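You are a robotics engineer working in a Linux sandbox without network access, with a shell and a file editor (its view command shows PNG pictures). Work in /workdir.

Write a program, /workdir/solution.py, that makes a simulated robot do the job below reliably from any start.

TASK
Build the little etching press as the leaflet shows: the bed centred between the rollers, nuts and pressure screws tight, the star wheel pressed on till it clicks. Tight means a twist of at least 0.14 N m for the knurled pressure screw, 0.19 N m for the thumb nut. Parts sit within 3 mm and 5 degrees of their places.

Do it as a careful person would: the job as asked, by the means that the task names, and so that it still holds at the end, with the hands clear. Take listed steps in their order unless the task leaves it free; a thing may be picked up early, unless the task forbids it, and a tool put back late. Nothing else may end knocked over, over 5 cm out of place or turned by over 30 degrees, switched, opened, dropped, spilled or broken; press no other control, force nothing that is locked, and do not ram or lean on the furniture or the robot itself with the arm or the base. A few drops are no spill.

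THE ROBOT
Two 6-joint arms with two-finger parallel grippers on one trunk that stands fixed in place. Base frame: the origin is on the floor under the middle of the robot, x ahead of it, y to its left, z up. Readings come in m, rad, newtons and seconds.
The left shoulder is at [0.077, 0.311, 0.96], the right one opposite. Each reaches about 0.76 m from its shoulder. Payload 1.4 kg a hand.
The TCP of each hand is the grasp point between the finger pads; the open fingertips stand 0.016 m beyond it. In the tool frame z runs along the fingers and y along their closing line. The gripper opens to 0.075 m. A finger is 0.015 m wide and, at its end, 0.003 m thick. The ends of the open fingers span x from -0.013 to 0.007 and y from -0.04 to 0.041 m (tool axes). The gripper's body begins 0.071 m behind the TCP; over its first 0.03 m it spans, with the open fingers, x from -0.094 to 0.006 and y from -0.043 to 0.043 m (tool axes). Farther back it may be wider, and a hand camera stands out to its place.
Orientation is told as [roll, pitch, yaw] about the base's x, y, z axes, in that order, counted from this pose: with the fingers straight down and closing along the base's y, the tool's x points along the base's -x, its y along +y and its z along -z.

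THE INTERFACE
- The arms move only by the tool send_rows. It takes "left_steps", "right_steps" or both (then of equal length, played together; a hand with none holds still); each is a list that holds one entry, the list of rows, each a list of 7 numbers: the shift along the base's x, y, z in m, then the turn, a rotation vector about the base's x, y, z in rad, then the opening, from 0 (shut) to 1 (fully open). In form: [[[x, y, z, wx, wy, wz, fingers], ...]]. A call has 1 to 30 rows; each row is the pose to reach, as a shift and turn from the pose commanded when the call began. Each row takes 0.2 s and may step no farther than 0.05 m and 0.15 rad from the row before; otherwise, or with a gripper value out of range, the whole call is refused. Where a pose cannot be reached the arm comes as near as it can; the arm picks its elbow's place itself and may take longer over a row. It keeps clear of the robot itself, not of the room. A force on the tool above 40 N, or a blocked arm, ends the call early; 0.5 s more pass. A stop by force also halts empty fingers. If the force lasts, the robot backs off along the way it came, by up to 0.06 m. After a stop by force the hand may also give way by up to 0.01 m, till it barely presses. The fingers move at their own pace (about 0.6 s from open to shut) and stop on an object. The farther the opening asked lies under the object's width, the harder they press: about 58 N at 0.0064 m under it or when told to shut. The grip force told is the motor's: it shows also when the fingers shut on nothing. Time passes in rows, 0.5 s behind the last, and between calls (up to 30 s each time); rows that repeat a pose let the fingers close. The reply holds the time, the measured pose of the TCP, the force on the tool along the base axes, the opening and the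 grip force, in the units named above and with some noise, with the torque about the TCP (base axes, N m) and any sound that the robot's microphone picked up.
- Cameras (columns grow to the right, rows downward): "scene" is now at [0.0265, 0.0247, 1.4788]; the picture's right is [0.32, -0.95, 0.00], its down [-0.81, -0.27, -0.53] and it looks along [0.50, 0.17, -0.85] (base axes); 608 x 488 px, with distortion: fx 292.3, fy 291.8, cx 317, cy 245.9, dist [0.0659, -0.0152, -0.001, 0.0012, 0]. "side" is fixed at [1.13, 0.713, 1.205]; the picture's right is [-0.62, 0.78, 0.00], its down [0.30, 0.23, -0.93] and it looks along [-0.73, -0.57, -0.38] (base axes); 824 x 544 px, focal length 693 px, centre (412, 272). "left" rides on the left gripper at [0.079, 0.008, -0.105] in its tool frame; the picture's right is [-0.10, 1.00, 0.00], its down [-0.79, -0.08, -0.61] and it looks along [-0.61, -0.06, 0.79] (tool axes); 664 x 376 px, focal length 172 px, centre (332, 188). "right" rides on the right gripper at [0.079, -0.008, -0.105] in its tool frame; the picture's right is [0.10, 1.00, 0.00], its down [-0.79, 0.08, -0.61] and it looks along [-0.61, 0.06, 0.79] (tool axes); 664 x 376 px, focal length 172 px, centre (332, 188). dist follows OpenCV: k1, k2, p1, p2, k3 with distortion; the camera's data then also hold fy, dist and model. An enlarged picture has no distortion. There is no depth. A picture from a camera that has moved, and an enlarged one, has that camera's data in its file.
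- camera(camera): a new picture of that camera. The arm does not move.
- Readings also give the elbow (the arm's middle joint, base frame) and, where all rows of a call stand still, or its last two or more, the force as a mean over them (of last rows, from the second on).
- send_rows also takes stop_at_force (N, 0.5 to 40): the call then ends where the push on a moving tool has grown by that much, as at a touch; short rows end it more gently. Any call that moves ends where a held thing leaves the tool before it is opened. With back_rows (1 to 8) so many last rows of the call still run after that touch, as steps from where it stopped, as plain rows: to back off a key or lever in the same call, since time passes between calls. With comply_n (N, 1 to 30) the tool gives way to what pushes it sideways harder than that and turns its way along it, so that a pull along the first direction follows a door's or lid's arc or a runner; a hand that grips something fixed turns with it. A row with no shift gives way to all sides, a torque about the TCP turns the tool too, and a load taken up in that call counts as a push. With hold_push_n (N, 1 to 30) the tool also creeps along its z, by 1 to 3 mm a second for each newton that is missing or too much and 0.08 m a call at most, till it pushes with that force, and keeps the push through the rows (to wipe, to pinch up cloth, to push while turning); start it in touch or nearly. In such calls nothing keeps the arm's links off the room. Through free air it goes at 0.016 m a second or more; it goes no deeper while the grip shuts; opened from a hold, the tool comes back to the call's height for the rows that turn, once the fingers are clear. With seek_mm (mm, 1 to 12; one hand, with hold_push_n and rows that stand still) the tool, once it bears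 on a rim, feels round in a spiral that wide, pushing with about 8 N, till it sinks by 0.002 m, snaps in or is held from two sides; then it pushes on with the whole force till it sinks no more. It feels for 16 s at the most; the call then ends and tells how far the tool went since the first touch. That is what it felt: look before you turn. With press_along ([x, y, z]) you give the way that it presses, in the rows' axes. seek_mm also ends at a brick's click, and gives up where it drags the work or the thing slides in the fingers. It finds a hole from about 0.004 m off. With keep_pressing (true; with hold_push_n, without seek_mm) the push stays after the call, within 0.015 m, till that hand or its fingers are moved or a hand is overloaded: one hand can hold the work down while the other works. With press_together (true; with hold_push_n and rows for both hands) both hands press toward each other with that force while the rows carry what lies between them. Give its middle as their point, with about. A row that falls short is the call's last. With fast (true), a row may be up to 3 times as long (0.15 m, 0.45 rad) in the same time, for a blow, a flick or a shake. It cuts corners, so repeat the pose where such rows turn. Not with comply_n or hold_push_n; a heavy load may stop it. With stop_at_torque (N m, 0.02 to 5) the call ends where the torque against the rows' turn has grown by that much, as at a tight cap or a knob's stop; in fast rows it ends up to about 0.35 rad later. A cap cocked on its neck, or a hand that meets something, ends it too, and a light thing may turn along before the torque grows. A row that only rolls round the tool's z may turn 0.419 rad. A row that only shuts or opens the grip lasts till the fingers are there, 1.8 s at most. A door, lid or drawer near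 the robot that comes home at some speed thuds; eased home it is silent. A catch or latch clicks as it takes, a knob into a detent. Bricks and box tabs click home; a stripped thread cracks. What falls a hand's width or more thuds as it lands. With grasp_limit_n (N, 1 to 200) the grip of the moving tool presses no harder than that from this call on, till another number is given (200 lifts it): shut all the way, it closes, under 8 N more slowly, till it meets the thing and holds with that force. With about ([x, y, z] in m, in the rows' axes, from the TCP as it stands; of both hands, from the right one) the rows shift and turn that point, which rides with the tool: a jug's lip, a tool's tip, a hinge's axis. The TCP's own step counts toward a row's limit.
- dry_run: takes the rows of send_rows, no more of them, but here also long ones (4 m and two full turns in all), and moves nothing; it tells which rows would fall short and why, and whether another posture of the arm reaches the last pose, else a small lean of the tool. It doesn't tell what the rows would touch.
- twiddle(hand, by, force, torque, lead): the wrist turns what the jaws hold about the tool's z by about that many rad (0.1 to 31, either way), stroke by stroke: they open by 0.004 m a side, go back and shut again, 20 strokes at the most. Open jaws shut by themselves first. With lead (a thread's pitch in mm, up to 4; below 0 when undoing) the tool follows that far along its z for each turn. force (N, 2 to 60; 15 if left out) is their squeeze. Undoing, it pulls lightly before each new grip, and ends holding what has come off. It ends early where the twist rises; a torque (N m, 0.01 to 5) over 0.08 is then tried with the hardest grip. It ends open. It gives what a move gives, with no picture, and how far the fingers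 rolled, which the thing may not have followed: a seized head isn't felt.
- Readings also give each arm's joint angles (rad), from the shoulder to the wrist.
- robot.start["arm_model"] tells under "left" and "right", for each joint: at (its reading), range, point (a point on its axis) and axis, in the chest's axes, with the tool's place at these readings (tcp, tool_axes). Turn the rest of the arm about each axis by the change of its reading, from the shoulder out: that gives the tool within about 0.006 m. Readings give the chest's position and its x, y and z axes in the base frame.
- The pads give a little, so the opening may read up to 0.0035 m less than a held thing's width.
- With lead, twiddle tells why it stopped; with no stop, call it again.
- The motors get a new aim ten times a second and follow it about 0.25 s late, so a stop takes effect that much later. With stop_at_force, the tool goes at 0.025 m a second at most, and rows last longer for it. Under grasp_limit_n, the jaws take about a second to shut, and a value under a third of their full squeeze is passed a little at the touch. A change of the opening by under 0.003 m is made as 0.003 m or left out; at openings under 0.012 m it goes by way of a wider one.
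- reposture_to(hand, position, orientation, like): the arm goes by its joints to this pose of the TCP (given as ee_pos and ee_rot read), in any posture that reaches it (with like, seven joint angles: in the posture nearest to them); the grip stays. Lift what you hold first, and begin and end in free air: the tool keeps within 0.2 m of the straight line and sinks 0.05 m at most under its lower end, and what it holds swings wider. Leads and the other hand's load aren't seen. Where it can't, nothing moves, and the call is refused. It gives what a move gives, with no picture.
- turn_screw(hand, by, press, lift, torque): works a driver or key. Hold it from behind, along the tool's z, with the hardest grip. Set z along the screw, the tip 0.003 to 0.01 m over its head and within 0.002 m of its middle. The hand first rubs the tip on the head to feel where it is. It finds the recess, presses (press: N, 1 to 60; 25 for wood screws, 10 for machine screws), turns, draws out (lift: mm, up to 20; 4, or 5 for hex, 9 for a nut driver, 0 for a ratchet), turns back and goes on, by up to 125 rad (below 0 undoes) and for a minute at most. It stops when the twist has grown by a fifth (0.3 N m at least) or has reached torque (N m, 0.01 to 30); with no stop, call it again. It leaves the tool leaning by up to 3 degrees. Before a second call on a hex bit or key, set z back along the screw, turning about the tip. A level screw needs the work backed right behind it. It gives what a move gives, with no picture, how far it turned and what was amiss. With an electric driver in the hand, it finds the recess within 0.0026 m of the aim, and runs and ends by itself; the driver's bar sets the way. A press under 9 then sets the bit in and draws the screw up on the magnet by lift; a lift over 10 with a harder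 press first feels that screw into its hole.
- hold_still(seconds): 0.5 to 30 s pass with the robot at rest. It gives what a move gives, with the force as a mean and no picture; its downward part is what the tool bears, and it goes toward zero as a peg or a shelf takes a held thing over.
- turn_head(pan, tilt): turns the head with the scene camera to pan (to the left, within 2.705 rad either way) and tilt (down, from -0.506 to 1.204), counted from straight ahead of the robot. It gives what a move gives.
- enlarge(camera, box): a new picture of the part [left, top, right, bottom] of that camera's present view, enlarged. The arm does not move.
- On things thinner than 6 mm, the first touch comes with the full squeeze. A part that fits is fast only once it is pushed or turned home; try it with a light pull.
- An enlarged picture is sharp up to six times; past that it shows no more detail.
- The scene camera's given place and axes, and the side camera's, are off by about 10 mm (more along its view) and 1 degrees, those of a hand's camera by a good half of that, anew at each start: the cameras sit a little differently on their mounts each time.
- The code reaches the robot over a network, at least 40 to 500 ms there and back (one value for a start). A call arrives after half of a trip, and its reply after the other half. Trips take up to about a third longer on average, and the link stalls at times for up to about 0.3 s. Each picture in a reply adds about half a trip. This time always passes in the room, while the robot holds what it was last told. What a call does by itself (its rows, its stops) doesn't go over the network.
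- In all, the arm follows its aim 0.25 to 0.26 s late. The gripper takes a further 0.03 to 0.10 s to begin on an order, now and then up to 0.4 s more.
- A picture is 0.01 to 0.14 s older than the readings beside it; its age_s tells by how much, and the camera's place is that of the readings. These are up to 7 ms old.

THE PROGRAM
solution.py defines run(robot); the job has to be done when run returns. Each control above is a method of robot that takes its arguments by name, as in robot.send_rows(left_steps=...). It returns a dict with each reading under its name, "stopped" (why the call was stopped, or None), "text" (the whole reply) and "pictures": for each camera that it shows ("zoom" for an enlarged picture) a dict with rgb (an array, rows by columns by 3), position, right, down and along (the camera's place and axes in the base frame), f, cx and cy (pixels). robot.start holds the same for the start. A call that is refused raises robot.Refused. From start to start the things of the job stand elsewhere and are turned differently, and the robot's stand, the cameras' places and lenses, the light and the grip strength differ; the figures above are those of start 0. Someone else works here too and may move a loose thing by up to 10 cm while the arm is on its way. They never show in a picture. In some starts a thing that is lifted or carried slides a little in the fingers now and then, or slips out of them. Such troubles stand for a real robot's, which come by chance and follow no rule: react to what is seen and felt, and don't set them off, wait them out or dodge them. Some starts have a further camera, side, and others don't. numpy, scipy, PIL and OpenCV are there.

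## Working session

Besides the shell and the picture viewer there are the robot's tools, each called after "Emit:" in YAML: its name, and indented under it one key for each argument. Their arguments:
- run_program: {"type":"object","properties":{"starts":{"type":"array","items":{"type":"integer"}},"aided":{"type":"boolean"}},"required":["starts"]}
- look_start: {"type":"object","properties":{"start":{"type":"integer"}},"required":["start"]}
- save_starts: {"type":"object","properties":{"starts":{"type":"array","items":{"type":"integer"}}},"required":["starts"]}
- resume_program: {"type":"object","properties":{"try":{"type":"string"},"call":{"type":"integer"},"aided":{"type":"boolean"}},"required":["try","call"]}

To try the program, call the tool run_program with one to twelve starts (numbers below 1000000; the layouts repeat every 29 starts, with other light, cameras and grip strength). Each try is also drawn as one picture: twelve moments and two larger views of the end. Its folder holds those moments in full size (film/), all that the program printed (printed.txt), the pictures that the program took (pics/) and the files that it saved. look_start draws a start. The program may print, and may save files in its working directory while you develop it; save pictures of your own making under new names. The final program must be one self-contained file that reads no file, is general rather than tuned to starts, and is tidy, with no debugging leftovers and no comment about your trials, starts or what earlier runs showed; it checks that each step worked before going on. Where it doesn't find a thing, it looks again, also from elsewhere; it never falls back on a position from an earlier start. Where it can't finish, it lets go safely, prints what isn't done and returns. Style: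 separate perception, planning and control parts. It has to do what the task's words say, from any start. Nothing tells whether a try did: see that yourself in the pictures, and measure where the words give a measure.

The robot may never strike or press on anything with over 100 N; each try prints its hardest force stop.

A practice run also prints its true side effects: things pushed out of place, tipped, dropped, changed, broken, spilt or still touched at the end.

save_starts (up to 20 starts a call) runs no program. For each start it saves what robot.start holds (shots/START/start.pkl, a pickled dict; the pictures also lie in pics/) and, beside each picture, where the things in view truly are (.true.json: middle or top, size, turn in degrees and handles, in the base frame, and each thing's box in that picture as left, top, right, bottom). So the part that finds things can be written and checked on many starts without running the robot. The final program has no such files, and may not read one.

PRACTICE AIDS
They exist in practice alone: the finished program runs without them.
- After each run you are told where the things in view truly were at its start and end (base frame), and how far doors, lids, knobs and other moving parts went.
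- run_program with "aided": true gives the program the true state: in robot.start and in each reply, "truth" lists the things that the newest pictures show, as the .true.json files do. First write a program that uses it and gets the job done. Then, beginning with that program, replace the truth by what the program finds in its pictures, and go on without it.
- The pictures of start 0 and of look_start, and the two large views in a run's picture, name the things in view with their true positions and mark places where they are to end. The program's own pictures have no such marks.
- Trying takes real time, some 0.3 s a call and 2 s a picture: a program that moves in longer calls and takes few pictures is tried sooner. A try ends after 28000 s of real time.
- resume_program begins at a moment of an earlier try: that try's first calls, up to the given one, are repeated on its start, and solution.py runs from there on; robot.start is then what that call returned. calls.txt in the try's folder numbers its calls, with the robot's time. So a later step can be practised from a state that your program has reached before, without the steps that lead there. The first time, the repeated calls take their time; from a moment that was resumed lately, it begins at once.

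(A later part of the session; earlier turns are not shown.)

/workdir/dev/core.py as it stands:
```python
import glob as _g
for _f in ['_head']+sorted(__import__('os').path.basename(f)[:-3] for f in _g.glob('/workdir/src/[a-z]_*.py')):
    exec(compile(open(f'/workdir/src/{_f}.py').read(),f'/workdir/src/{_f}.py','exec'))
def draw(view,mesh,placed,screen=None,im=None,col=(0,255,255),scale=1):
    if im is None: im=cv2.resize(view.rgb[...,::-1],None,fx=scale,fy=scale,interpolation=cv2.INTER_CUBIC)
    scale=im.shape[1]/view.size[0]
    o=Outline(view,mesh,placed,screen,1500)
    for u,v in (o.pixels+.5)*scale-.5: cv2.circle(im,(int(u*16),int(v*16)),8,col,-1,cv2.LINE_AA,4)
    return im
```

Emit:
run_program:
  starts: [0,1,9,13,17,20]
  aided: true

```text
start 0: the program ran to its end; ended at 2610 s after 1529 calls; force stops 0; side effects: none; picture: runs/039_start0/film.png
truly, at the start (base frame, m): press stand middle [0.424, 0.134, 0.825], turned 95.0 degrees; long drive roller middle [0.345, 0.425, 0.765], turned 6.0 degrees; short pressure roller middle [0.422, 0.432, 0.765], turned 167.0 degrees; press bed middle [0.495, 0.295, 0.751], turned -90.0 degrees; bearing block middle [0.317, -0.131, 0.754], turned -45.0 degrees; bridge middle [0.649, 0.407, 0.748], turned -15.0 degrees; bearing block middle [0.497, -0.239, 0.754], turned -16.0 degrees; bridge middle [0.523, 0.562, 0.748], turned 83.0 degrees; knurled pressure screw middle [0.611, -0.204, 0.768], turned -98.0 degrees; thumb nut middle [0.388, -0.128, 0.747], turned -110.0 degrees; thumb nut middle [0.37, -0.072, 0.747], turned -68.0 degrees; knurled pressure screw middle [0.603, -0.263, 0.768], turned -98.0 degrees; thumb nut middle [0.426, -0.184, 0.747], turned -81.0 degrees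; thumb nut middle [0.439, -0.259, 0.747], turned -118.0 degrees; star wheel middle [0.511, -0.046, 0.754], turned -39.0 degrees; roller cradle middle [0.384, 0.435, 0.747], turned -94.0 degrees
truly, at the end (base frame, m): press stand middle [0.424, 0.133, 0.825], turned 94.0 degrees; long drive roller middle [0.425, 0.122, 0.812], turned 4.0 degrees; short pressure roller middle [0.424, 0.134, 0.854], turned 4.0 degrees; press bed middle [0.424, 0.134, 0.841], turned -86.0 degrees; bearing block middle [0.419, 0.192, 0.874], turned -86.0 degrees; bridge middle [0.428, 0.075, 0.898], turned -86.0 degrees; bearing block middle [0.428, 0.075, 0.874], turned -86.0 degrees; bridge middle [0.42, 0.192, 0.898], turned 95.0 degrees; knurled pressure screw middle [0.42, 0.192, 0.914], turned -20.0 degrees; thumb nut middle [0.472, 0.078, 0.909], turned -53.0 degrees; thumb nut middle [0.463, 0.195, 0.909], turned -50.0 degrees; knurled pressure screw middle [0.428, 0.075, 0.914], turned -28.0 degrees; thumb nut middle [0.375, 0.188, 0.909], turned -19.0 degrees; thumb nut middle [0.385, 0.071, 0.909], turned -121.0 degrees; star wheel middle [0.43, 0.049, 0.812], turned -176.0 degrees; roller cradle middle [0.383, 0.434, 0.747], turned -94.0 degrees
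trouble: the left arm was stopped on its way
trouble: the bridge does not go in
trouble: the right arm was stopped on its way
trouble: the thumb nut does not find its thread
the press is built

start 1: the program ran to its end; ended at 2007 s after 1230 calls; force stops 0; side effects: none; picture: runs/039_start1/film.png
truly, at the start (base frame, m): press stand middle [0.525, 0.059, 0.825], turned -91.0 degrees; long drive roller middle [0.382, 0.363, 0.765], turned -11.0 degrees; short pressure roller middle [0.457, 0.347, 0.765], turned 150.0 degrees; press bed middle [0.486, 0.197, 0.751], turned -90.0 degrees; bearing block middle [0.328, -0.046, 0.754], turned 11.0 degrees; bridge middle [0.586, 0.511, 0.748], turned 154.0 degrees; bearing block middle [0.329, -0.405, 0.754], turned 56.0 degrees; bridge middle [0.615, 0.369, 0.748], turned -118.0 degrees; knurled pressure screw middle [0.578, -0.316, 0.768], turned -75.0 degrees; thumb nut middle [0.453, -0.193, 0.747], turned -99.0 degrees; thumb nut middle [0.355, -0.234, 0.747], turned -109.0 degrees; knurled pressure screw middle [0.593, -0.374, 0.768], turned -75.0 degrees; thumb nut middle [0.449, -0.27, 0.747], turned -60.0 degrees; thumb nut middle [0.517, -0.387, 0.747], turned 121.0 degrees; star wheel middle [0.57, -0.184, 0.754], turned -63.0 degrees; roller cradle middle [0.422, 0.361, 0.747], turned -111.0 degrees
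truly, at the end (base frame, m): press stand middle [0.524, 0.06, 0.825], turned -90.0 degrees; long drive roller middle [0.524, 0.049, 0.812], turned 179.0 degrees; short pressure roller middle [0.524, 0.06, 0.854], turned -1.0 degrees; press bed middle [0.525, 0.061, 0.841], turned -91.0 degrees; bearing block middle [0.524, 0.119, 0.874], turned 89.0 degrees; bridge middle [0.523, 0.0, 0.898], turned 90.0 degrees; bearing block middle [0.523, 0.001, 0.874], turned 89.0 degrees; bridge middle [0.524, 0.119, 0.898], turned -90.0 degrees; knurled pressure screw middle [0.523, 0.0, 0.914], turned -26.0 degrees; thumb nut middle [0.568, 0.001, 0.909], turned -86.0 degrees; thumb nut middle [0.569, 0.119, 0.909], turned -64.0 degrees; knurled pressure screw middle [0.524, 0.119, 0.914], turned -26.0 degrees; thumb nut middle [0.481, 0.119, 0.909], turned -62.0 degrees; thumb nut middle [0.48, 0.001, 0.909], turned 119.0 degrees; star wheel middle [0.523, -0.024, 0.812], turned 179.0 degrees; roller cradle middle [0.421, 0.361, 0.747], turned -111.0 degrees
trouble: the star wheel is not where it was
the press is built

start 9: the program ran to its end; ended at 2363 s after 1364 calls; force stops 0; side effects: none; picture: runs/039_start9/film.png
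truly, at the start (base frame, m): press stand middle [0.579, 0.079, 0.825], turned -85.0 degrees; long drive roller middle [0.388, 0.402, 0.765], turned 12.0 degrees; short pressure roller middle [0.463, 0.415, 0.765], turned 172.0 degrees; press bed middle [0.515, 0.232, 0.751], turned -88.0 degrees; bearing block middle [0.378, 0.037, 0.754], turned -92.0 degrees; bridge middle [0.768, 0.449, 0.748], turned -104.0 degrees; bearing block middle [0.371, -0.323, 0.754], turned 84.0 degrees; bridge middle [0.593, 0.475, 0.748], turned 39.0 degrees; knurled pressure screw middle [0.562, -0.208, 0.768], turned -80.0 degrees; thumb nut middle [0.465, -0.14, 0.747], turned 178.0 degrees; thumb nut middle [0.362, -0.207, 0.747], turned -97.0 degrees; knurled pressure screw middle [0.572, -0.267, 0.768], turned -80.0 degrees; thumb nut middle [0.429, -0.296, 0.747], turned -69.0 degrees; thumb nut middle [0.503, -0.267, 0.747], turned -70.0 degrees; star wheel middle [0.617, -0.098, 0.754], turned -1.0 degrees; roller cradle middle [0.425, 0.414, 0.747], turned -89.0 degrees
truly, at the end (base frame, m): press stand middle [0.579, 0.079, 0.825], turned -85.0 degrees; long drive roller middle [0.58, 0.068, 0.812], turned 5.0 degrees; short pressure roller middle [0.579, 0.08, 0.854], turned 5.0 degrees; press bed middle [0.578, 0.079, 0.841], turned -85.0 degrees; bearing block middle [0.585, 0.021, 0.874], turned -85.0 degrees; bridge middle [0.584, 0.021, 0.898], turned -85.0 degrees; bearing block middle [0.574, 0.138, 0.874], turned 95.0 degrees; bridge middle [0.573, 0.138, 0.898], turned 96.0 degrees; knurled pressure screw middle [0.573, 0.138, 0.914], turned -37.0 degrees; thumb nut middle [0.628, 0.024, 0.909], turned -144.0 degrees; thumb nut middle [0.618, 0.142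, 0.909], turned -50.0 degrees; knurled pressure screw middle [0.584, 0.021, 0.914], turned -36.0 degrees; thumb nut middle [0.541, 0.016, 0.909], turned -64.0 degrees; thumb nut middle [0.53, 0.134, 0.909], turned -61.0 degrees; star wheel middle [0.587, -0.005, 0.812], turned 5.0 degrees; roller cradle middle [0.424, 0.414, 0.747], turned -88.0 degrees
trouble: the bridge is not where it was
trouble: the bridge did not stay where it was put
the press is built

start 13: the program ran to its end; ended at 2825 s after 1749 calls; force stops 0; side effects: none; picture: runs/039_start13/film.png
truly, at the start (base frame, m): press stand middle [0.619, 0.142, 0.825], turned -96.0 degrees; long drive roller middle [0.427, 0.456, 0.765], turned 48.0 degrees; short pressure roller middle [0.48, 0.511, 0.765], turned -152.0 degrees; press bed middle [0.492, 0.306, 0.751], turned -95.0 degrees; bearing block middle [0.419, 0.088, 0.754], turned 30.0 degrees; bridge middle [0.682, 0.534, 0.748], turned 78.0 degrees; bearing block middle [0.35, 0.111, 0.754], turned -119.0 degrees; bridge middle [0.703, 0.327, 0.748], turned -2.0 degrees; knurled pressure screw middle [0.67, -0.199, 0.768], turned -58.0 degrees; thumb nut middle [0.427, -0.046, 0.747], turned -72.0 degrees; thumb nut middle [0.379, -0.169, 0.747], turned -10.0 degrees; knurled pressure screw middle [0.701, -0.25, 0.768], turned -58.0 degrees; thumb nut middle [0.47, -0.279, 0.747], turned -107.0 degrees; thumb nut middle [0.391, -0.218, 0.747], turned -80.0 degrees; star wheel middle [0.552, -0.042, 0.754], turned -41.0 degrees; roller cradle middle [0.45, 0.488, 0.747], turned -53.0 degrees
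truly, at the end (base frame, m): press stand middle [0.618, 0.142, 0.825], turned -96.0 degrees; long drive roller middle [0.618, 0.132, 0.812], turned -6.0 degrees; short pressure roller middle [0.618, 0.141, 0.854], turned -6.0 degrees; press bed middle [0.619, 0.143, 0.841], turned -96.0 degrees; bearing block middle [0.624, 0.201, 0.874], turned 84.0 degrees; bridge middle [0.624, 0.201, 0.898], turned 84.0 degrees; bearing block middle [0.613, 0.084, 0.874], turned -96.0 degrees; bridge middle [0.612, 0.084, 0.898], turned -96.0 degrees; knurled pressure screw middle [0.681, 0.036, 0.751], turned 76.0 degrees; thumb nut middle [0.657, 0.079, 0.909], turned -29.0 degrees; thumb nut middle [0.668, 0.197, 0.909], turned 30.0 degrees; knurled pressure screw middle [0.624, 0.201, 0.914], turned 9.0 degrees; thumb nut middle [0.569, 0.088, 0.909], turned -98.0 degrees; thumb nut middle [0.58, 0.205, 0.909], turned -17.0 degrees; star wheel middle [0.552, -0.042, 0.754], turned -41.0 degrees; roller cradle middle [0.449, 0.488, 0.747], turned -53.0 degrees
trouble: the stand is not where it was
trouble: the pressure screw is not where it was
trouble: no pressure screw is in sight
trouble: no pressure screw is in sight

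start 17: the program ran to its end; ended at 2517 s after 1597 calls; force stops 0; side effects: none; picture: runs/039_start17/film.png
truly, at the start (base frame, m): press stand middle [0.584, -0.02, 0.825], turned -97.0 degrees; long drive roller middle [0.49, 0.316, 0.765], turned 9.0 degrees; short pressure roller middle [0.566, 0.326, 0.765], turned 169.0 degrees; press bed middle [0.527, 0.159, 0.751], turned -94.0 degrees; bearing block middle [0.423, -0.099, 0.754], turned 33.0 degrees; bridge middle [0.735, 0.446, 0.748], turned 25.0 degrees; bearing block middle [0.489, -0.197, 0.754], turned 125.0 degrees; bridge middle [0.786, 0.306, 0.748], turned 77.0 degrees; knurled pressure screw middle [0.696, -0.372, 0.768], turned -96.0 degrees; thumb nut middle [0.462, -0.327, 0.747], turned -117.0 degrees; thumb nut middle [0.513, -0.299, 0.747], turned -98.0 degrees; knurled pressure screw middle [0.689, -0.431, 0.768], turned -96.0 degrees; thumb nut middle [0.561, -0.423, 0.747], turned -96.0 degrees; thumb nut middle [0.414, -0.354, 0.747], turned -103.0 degrees; star wheel middle [0.664, -0.239, 0.754], turned -39.0 degrees; roller cradle middle [0.528, 0.327, 0.747], turned -91.0 degrees
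truly, at the end (base frame, m): press stand middle [0.582, -0.017, 0.825], turned -96.0 degrees; long drive roller middle [0.581, -0.027, 0.812], turned -6.0 degrees; short pressure roller middle [0.582, -0.016, 0.854], turned -6.0 degrees; press bed middle [0.58, -0.015, 0.841], turned -96.0 degrees; bearing block middle [0.587, 0.042, 0.874], turned 84.0 degrees; bridge middle [0.587, 0.043, 0.898], turned 84.0 degrees; bearing block middle [0.576, -0.075, 0.874], turned 84.0 degrees; bridge middle [0.576, -0.076, 0.898], turned -96.0 degrees; knurled pressure screw middle [0.587, 0.043, 0.914], turned -41.0 degrees; thumb nut middle [0.62, -0.08, 0.909], turned -93.0 degrees; thumb nut middle [0.631, 0.038, 0.909], turned -75.0 degrees; knurled pressure screw middle [0.576, -0.076, 0.914], turned -50.0 degrees; thumb nut middle [0.544, 0.046, 0.909], turned -95.0 degrees; thumb nut middle [0.532, -0.071, 0.909], turned -102.0 degrees; star wheel middle [0.573, -0.101, 0.812], turned 174.0 degrees
trouble: the bridge did not stay where it was put
trouble: the thumb nut does not find its thread
the press is built

start 20: the program ran to its end; ended at 256 s after 174 calls; force stops 0; side effects: none; picture: runs/039_start20/film.png
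truly, at the start (base frame, m): press stand middle [0.421, 0.146, 0.825], turned -89.0 degrees; long drive roller middle [0.29, 0.453, 0.765], turned -2.0 degrees; short pressure roller middle [0.367, 0.448, 0.765], turned 158.0 degrees; press bed middle [0.404, 0.3, 0.751], turned -89.0 degrees; bearing block middle [0.693, -0.208, 0.754], turned 144.0 degrees; bridge middle [0.592, 0.6, 0.748], turned -162.0 degrees; bearing block middle [0.539, -0.086, 0.754], turned 90.0 degrees; bridge middle [0.604, 0.182, 0.748], turned 66.0 degrees; knurled pressure screw middle [0.457, -0.206, 0.768], turned -79.0 degrees; thumb nut middle [0.263, -0.11, 0.747], turned -99.0 degrees; thumb nut middle [0.372, -0.165, 0.747], turned 73.0 degrees; knurled pressure screw middle [0.469, -0.264, 0.768], turned -79.0 degrees; thumb nut middle [0.309, -0.25, 0.747], turned -116.0 degrees; thumb nut middle [0.273, -0.196, 0.747], turned -108.0 degrees; star wheel middle [0.395, -0.043, 0.754], turned -54.0 degrees; roller cradle middle [0.33, 0.457, 0.747], turned -103.0 degrees
truly, at the end (base frame, m): press stand middle [0.421, 0.146, 0.825], turned -89.0 degrees; long drive roller middle [0.422, 0.134, 0.812], turned 1.0 degrees; short pressure roller middle [0.367, 0.448, 0.765], turned 167.0 degrees; press bed middle [0.402, 0.329, 0.751], turned -89.0 degrees; bearing block middle [0.693, -0.208, 0.754], turned 144.0 degrees; bridge middle [0.592, 0.6, 0.748], turned -162.0 degrees; bearing block middle [0.539, -0.086, 0.754], turned 90.0 degrees; bridge middle [0.604, 0.182, 0.748], turned 66.0 degrees; knurled pressure screw middle [0.457, -0.206, 0.768], turned -79.0 degrees; thumb nut middle [0.263, -0.11, 0.747], turned -99.0 degrees; thumb nut middle [0.372, -0.165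, 0.747], turned 73.0 degrees; knurled pressure screw middle [0.469, -0.264, 0.768], turned -79.0 degrees; thumb nut middle [0.309, -0.25, 0.747], turned -116.0 degrees; thumb nut middle [0.273, -0.196, 0.747], turned -108.0 degrees; star wheel middle [0.395, -0.043, 0.754], turned -54.0 degrees; roller cradle middle [0.33, 0.457, 0.747], turned -103.0 degrees
trouble: the bed is not in the hand
trouble: the fingers missed the bed
```

```bash
cd /workdir; wc -l src/*.py; cat dev/harness.py; cat dev/lg.sh; ls runs | tail -20
```

```text
     9 src/_head.py
   212 src/a_geometry.py
   101 src/b_mesh.py
   177 src/c_parts.py
   181 src/d_edges.py
    75 src/e_calibration.py
   129 src/f_bench.py
   276 src/g_eyes.py
   138 src/h_room.py
   270 src/i_plans.py
   154 src/k_arm.py
   306 src/l_worker.py
   181 src/m_threads.py
    84 src/n_wheel.py
   112 src/o_job.py
  2405 total
"""dev only: logging of fits, state snapshots for resume_program"""
import core,os,pickle,io,time,json,sys
from core import *
LOG=[None];N=[0];T0=time.time();ROBOT=[None]
def log(*a):
    if a==(None,): return
    if LOG[0] is None: LOG[0]=open('log.txt','a')
    r=ROBOT[0]
    print(f'[{r.calls if r else 0:4d} {r.t if r else 0:6.1f} {time.time()-T0:4.0f}]',*[np.round(x,2).tolist() if isinstance(x,np.ndarray) else f'{x:.3f}' if isinstance(x,float) else x for x in a],file=LOG[0],flush=True)
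core.log=log
SEEN={}
def watch(T):
    for t in T:
        if t['name'] in ('press stand','press bed'):
            v=np.r_[np.array(t['centre'])*1000,t['yaw']];o=SEEN.get(t['name'])
            if (o is None or np.abs(v-o).max()>1.5) and (t['name']=='press stand' or abs(v[2]-841)<2): log('MOVED',t['name'],v);SEEN[t['name']]=v
class Abort(BaseException): pass
class Counted:
    def __init__(s,r,calls=0): s._r=r;s.calls=calls;s.t=r.start.get('time_s',0);s.start=r.start;s.Refused=r.Refused;s.truth=r.start.get('truth')
    def __getattr__(s,n):
        f=getattr(s._r,n)
        def g(**k):
            out=f(**k);s.calls+=1;s.t=out.get('time_s',s.t)
            if out.get('truth') is not None: s.truth=out['truth'];watch(s.truth)
            if out.get('stopped'): log('STOP',out['stopped'])
            for l in out.get('text','').split('\n') if n!='enlarge' else ():
                if l and not l.startswith(('left','right','time_s','chest','head pan')) and not out.get('stopped'): log('TEXT',l[:200])
            odd=[k for k in out if not k.startswith(('left','right','time_s','chest','head pan','text','pictures','stopped','truth'))]
            return out
        return g
def save(shot,mesh,placed,screen,tag,fit=None):
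    os.makedirs('ov',exist_ok=True);N[0]+=1
    im=draw(shot,mesh,placed,screen);cv2.putText(im,tag,(4,im.shape[0]-8),0,.6,(255,255,255),2)
    cv2.imwrite(f'ov/{N[0]:04d}.jpg',im,[1,88]);return N[0]
_track=Eyes.track
def track(s,shot,mesh,predict,play,screen,sure=SURE):
    before=predict(s.calibration.state);f=_track(s,shot,mesh,predict,play,screen,sure)
    tag=f'{shot.name} {f.score:.2f} n{f.count} f{shot.f:.0f}'
    log('track',save(shot,mesh,f.placed,screen,tag),tag,'innov',(pose_twist(inverse(before)@f.placed)*1000).round(1),'resid',(pose_twist(inverse(predict(s.calibration.state))@f.placed)*1000).round(1));return f
Eyes.track=track
_lying=Eyes.lying
def lying(s,shot,kind,guesses,radius,without=(),*a,**k):
    r=_lying(s,shot,kind,guesses,radius,without,*a,**k)
    if shot.f>1000 or shot.name!='scene':
        tag=f'{shot.name} {kind.name} {r.score:.2f} e{r.evidence:.0f} f{shot.f:.0f}'
        log('lying',save(shot,kind.mesh,inverse(shot.camera)@r.at,shot.screen(s.bench,kind,r.at,without),tag),tag,(r.at[:3,3]*1000).round(1),'%.1f'%(yaw_of(r.at)/DEG))
    return r
Eyes.lying=lying
KINDS={k.name:k for k in PARTS+(STAND,HOLDER,CRADLE)}
SEATS=[s for g in LEAFLET for s in g]
def snapshot(obj,name):
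    if name=='mishap': name+=str(ROBOT[0].calls);MISHAPS.append(len(obj.done))
    class P(pickle.Pickler):
        def persistent_id(s,o): return 'robot' if isinstance(o,Counted) else o.name if isinstance(o,Kind) else 'seat%d'%SEATS.index(o) if isinstance(o,Seat) else None
    with open(f'state_{name}.pkl','wb') as f: P(f).dump((ROBOT[0].calls,obj))
    log('SNAPSHOT',name,'call',ROBOT[0].calls)
    if MISHAPS.count(len(obj.done))>=3 or 'stop%s'%name in open('/workdir/dev/flags.txt').read().split(): raise Abort
MISHAPS=[]
def restore(path):
    class U(pickle.Unpickler):
        def persistent_load(s,i): return ROBOT[0] if i=='robot' else SEATS[int(i[4:])] if i.startswith('seat') else KINDS[i]
    calls,obj=U(open(path,'rb')).load()
    if ROBOT[0]: ROBOT[0].calls=calls
    return obj
def wrap_robot(r): ROBOT[0]=Counted(r);return ROBOT[0]
def start_number(): return int(os.getcwd().split('start')[-1].split('_')[0])
def compare(bench):
    from layouts import layout
    L=layout(start_number());S=[m for k,m in L if k is STAND][0];W=S@inverse(bench.stand)
    log('stand err',(pose_twist(inverse(S)@bench.stand)*1000).round(1))
    for k,m in L:
        c=[W@t.at for t in bench.things if t.kind is k]
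        if k is STAND: continue
        if not c: log('MISSING',k.name,m[:3,3]);continue
        a=min(c,key=lambda a:norm(apply(a,k.middle)-apply(m,k.middle)));log(' ',k.name,((apply(a,k.middle)-apply(m,k.middle))*1000).round(1),'%.1f'%(wrap(yaw_of(a)-yaw_of(m),math.pi)/DEG))
_closely=Eyes.closely
def closely(s,shot,mesh,at,spread,screen,radius):
    fits=[];_r=core.refine
    def refine(*a,**k): fits.append(_r(*a,**k));return fits[-1]
    core.refine=refine
    try: r=_closely(s,shot,mesh,at,spread,screen,radius)
    finally: core.refine=_r
    f=max(fits,key=lambda f:f.score);name=[k.name for k in KINDS.values() if k.mesh is mesh]
    tag=f'{shot.name} {name[0] if name else ""} {f.score:.2f} n{f.count} f{shot.f:.0f}'
    log('close',save(shot,mesh,f.placed if r is None else inverse(shot.camera)@r,screen,tag),tag,None if r is None else (pose_twist(inverse(at)@r)*1000).round(1));return r
Eyes.closely=closely
def resumed():
    """the snapshot named in /workdir/dev/resume.txt, if this run begins later than time 0"""
    if ROBOT[0].start.get('time_s',0)<1: return None
    path=open('/workdir/dev/resume.txt').read().strip();log('RESUME',path);return restore(path)
_follow=Arm.follow
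def follow(s,postures,opening=None,lead=0.0,free=True,hold=1,**o):
    q0=s.q;r=_follow(s,postures,opening,lead,free,hold,**o);f=lambda v:' '.join('%5.0f'%x for x in v*1000)
    with open('moves.txt','a') as F: print(ROBOT[0].calls,s.hand[0],len(postures),int(free),'q',f(s.q),'| step',f(postures[-1]-q0),'| err',f(s.q-postures[-1]),'| bias',f(s.bias),file=F)
    return r
Arm.follow=follow

def truth(w,arm,seat,tag):
    r=ROBOT[0]
    if r.start.get('truth') is None and r.truth is None or tag not in open('/workdir/dev/flags.txt').read().split(): return
    at=w.bench.stand@seat.at;w.eyes.shot_of(arm,seat.kind,at,.012)
    T=[t for t in (r.truth or []) if seat.kind.name.split()[-1] in t['name'] and norm(np.array(t['centre'])-apply(at,seat.kind.middle))<.04 and 'holder' not in t['name']]
    log('TRUTH',tag,[(t['centre'],t['yaw'],t['tilt']) for t in T],'F',arm.force,'M',arm.moment,'w %.4f'%arm.width,arm.reply[arm.hand+'_grasp_force'])
core.truth=truth

def rel(arm,seat,turn,stand,h=0): return (pose_twist(inverse(stand@seat.at@shift(z=h))@arm.tool@arm.grip@inverse(turn))*1000).round(1)
core.rel=rel

core.snapshot=snapshot;core.compare=compare
def main(robot):
    robot=wrap_robot(robot);old=resumed()
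    if old is not None:
        def init(s,r): s.__dict__.update(old.__dict__)
        core.Builder.__init__=init
    try:
        if 'exp' in open('/workdir/dev/flags.txt').read().split():
            import exp;return exp.main(old)
        core.run(robot)
    except Abort: log('ABORT')
    except Exception:
        import traceback;log(traceback.format_exc());raise
#!/bin/bash
# lg.sh RUN START regex : compact log lines
d=$(ls -d /workdir/runs/$(printf %03d $((10#$1)))_start$2 | head -1)
sed 's/^\[ *\([0-9]*\) *\([0-9]*\)[.0-9]* *[0-9]*\]/\1 \2s/' $d/log.txt | grep -E "${3:-.}" | cut -c1-${4:-170}
030_start8
031_start1
032_start1
033_start1
034_start1
035_start0
035_start1
035_start13
035_start17
035_start3
035_start8
036_start0
037_start0
038_start0
039_start0
039_start1
039_start13
039_start17
039_start20
039_start9
```

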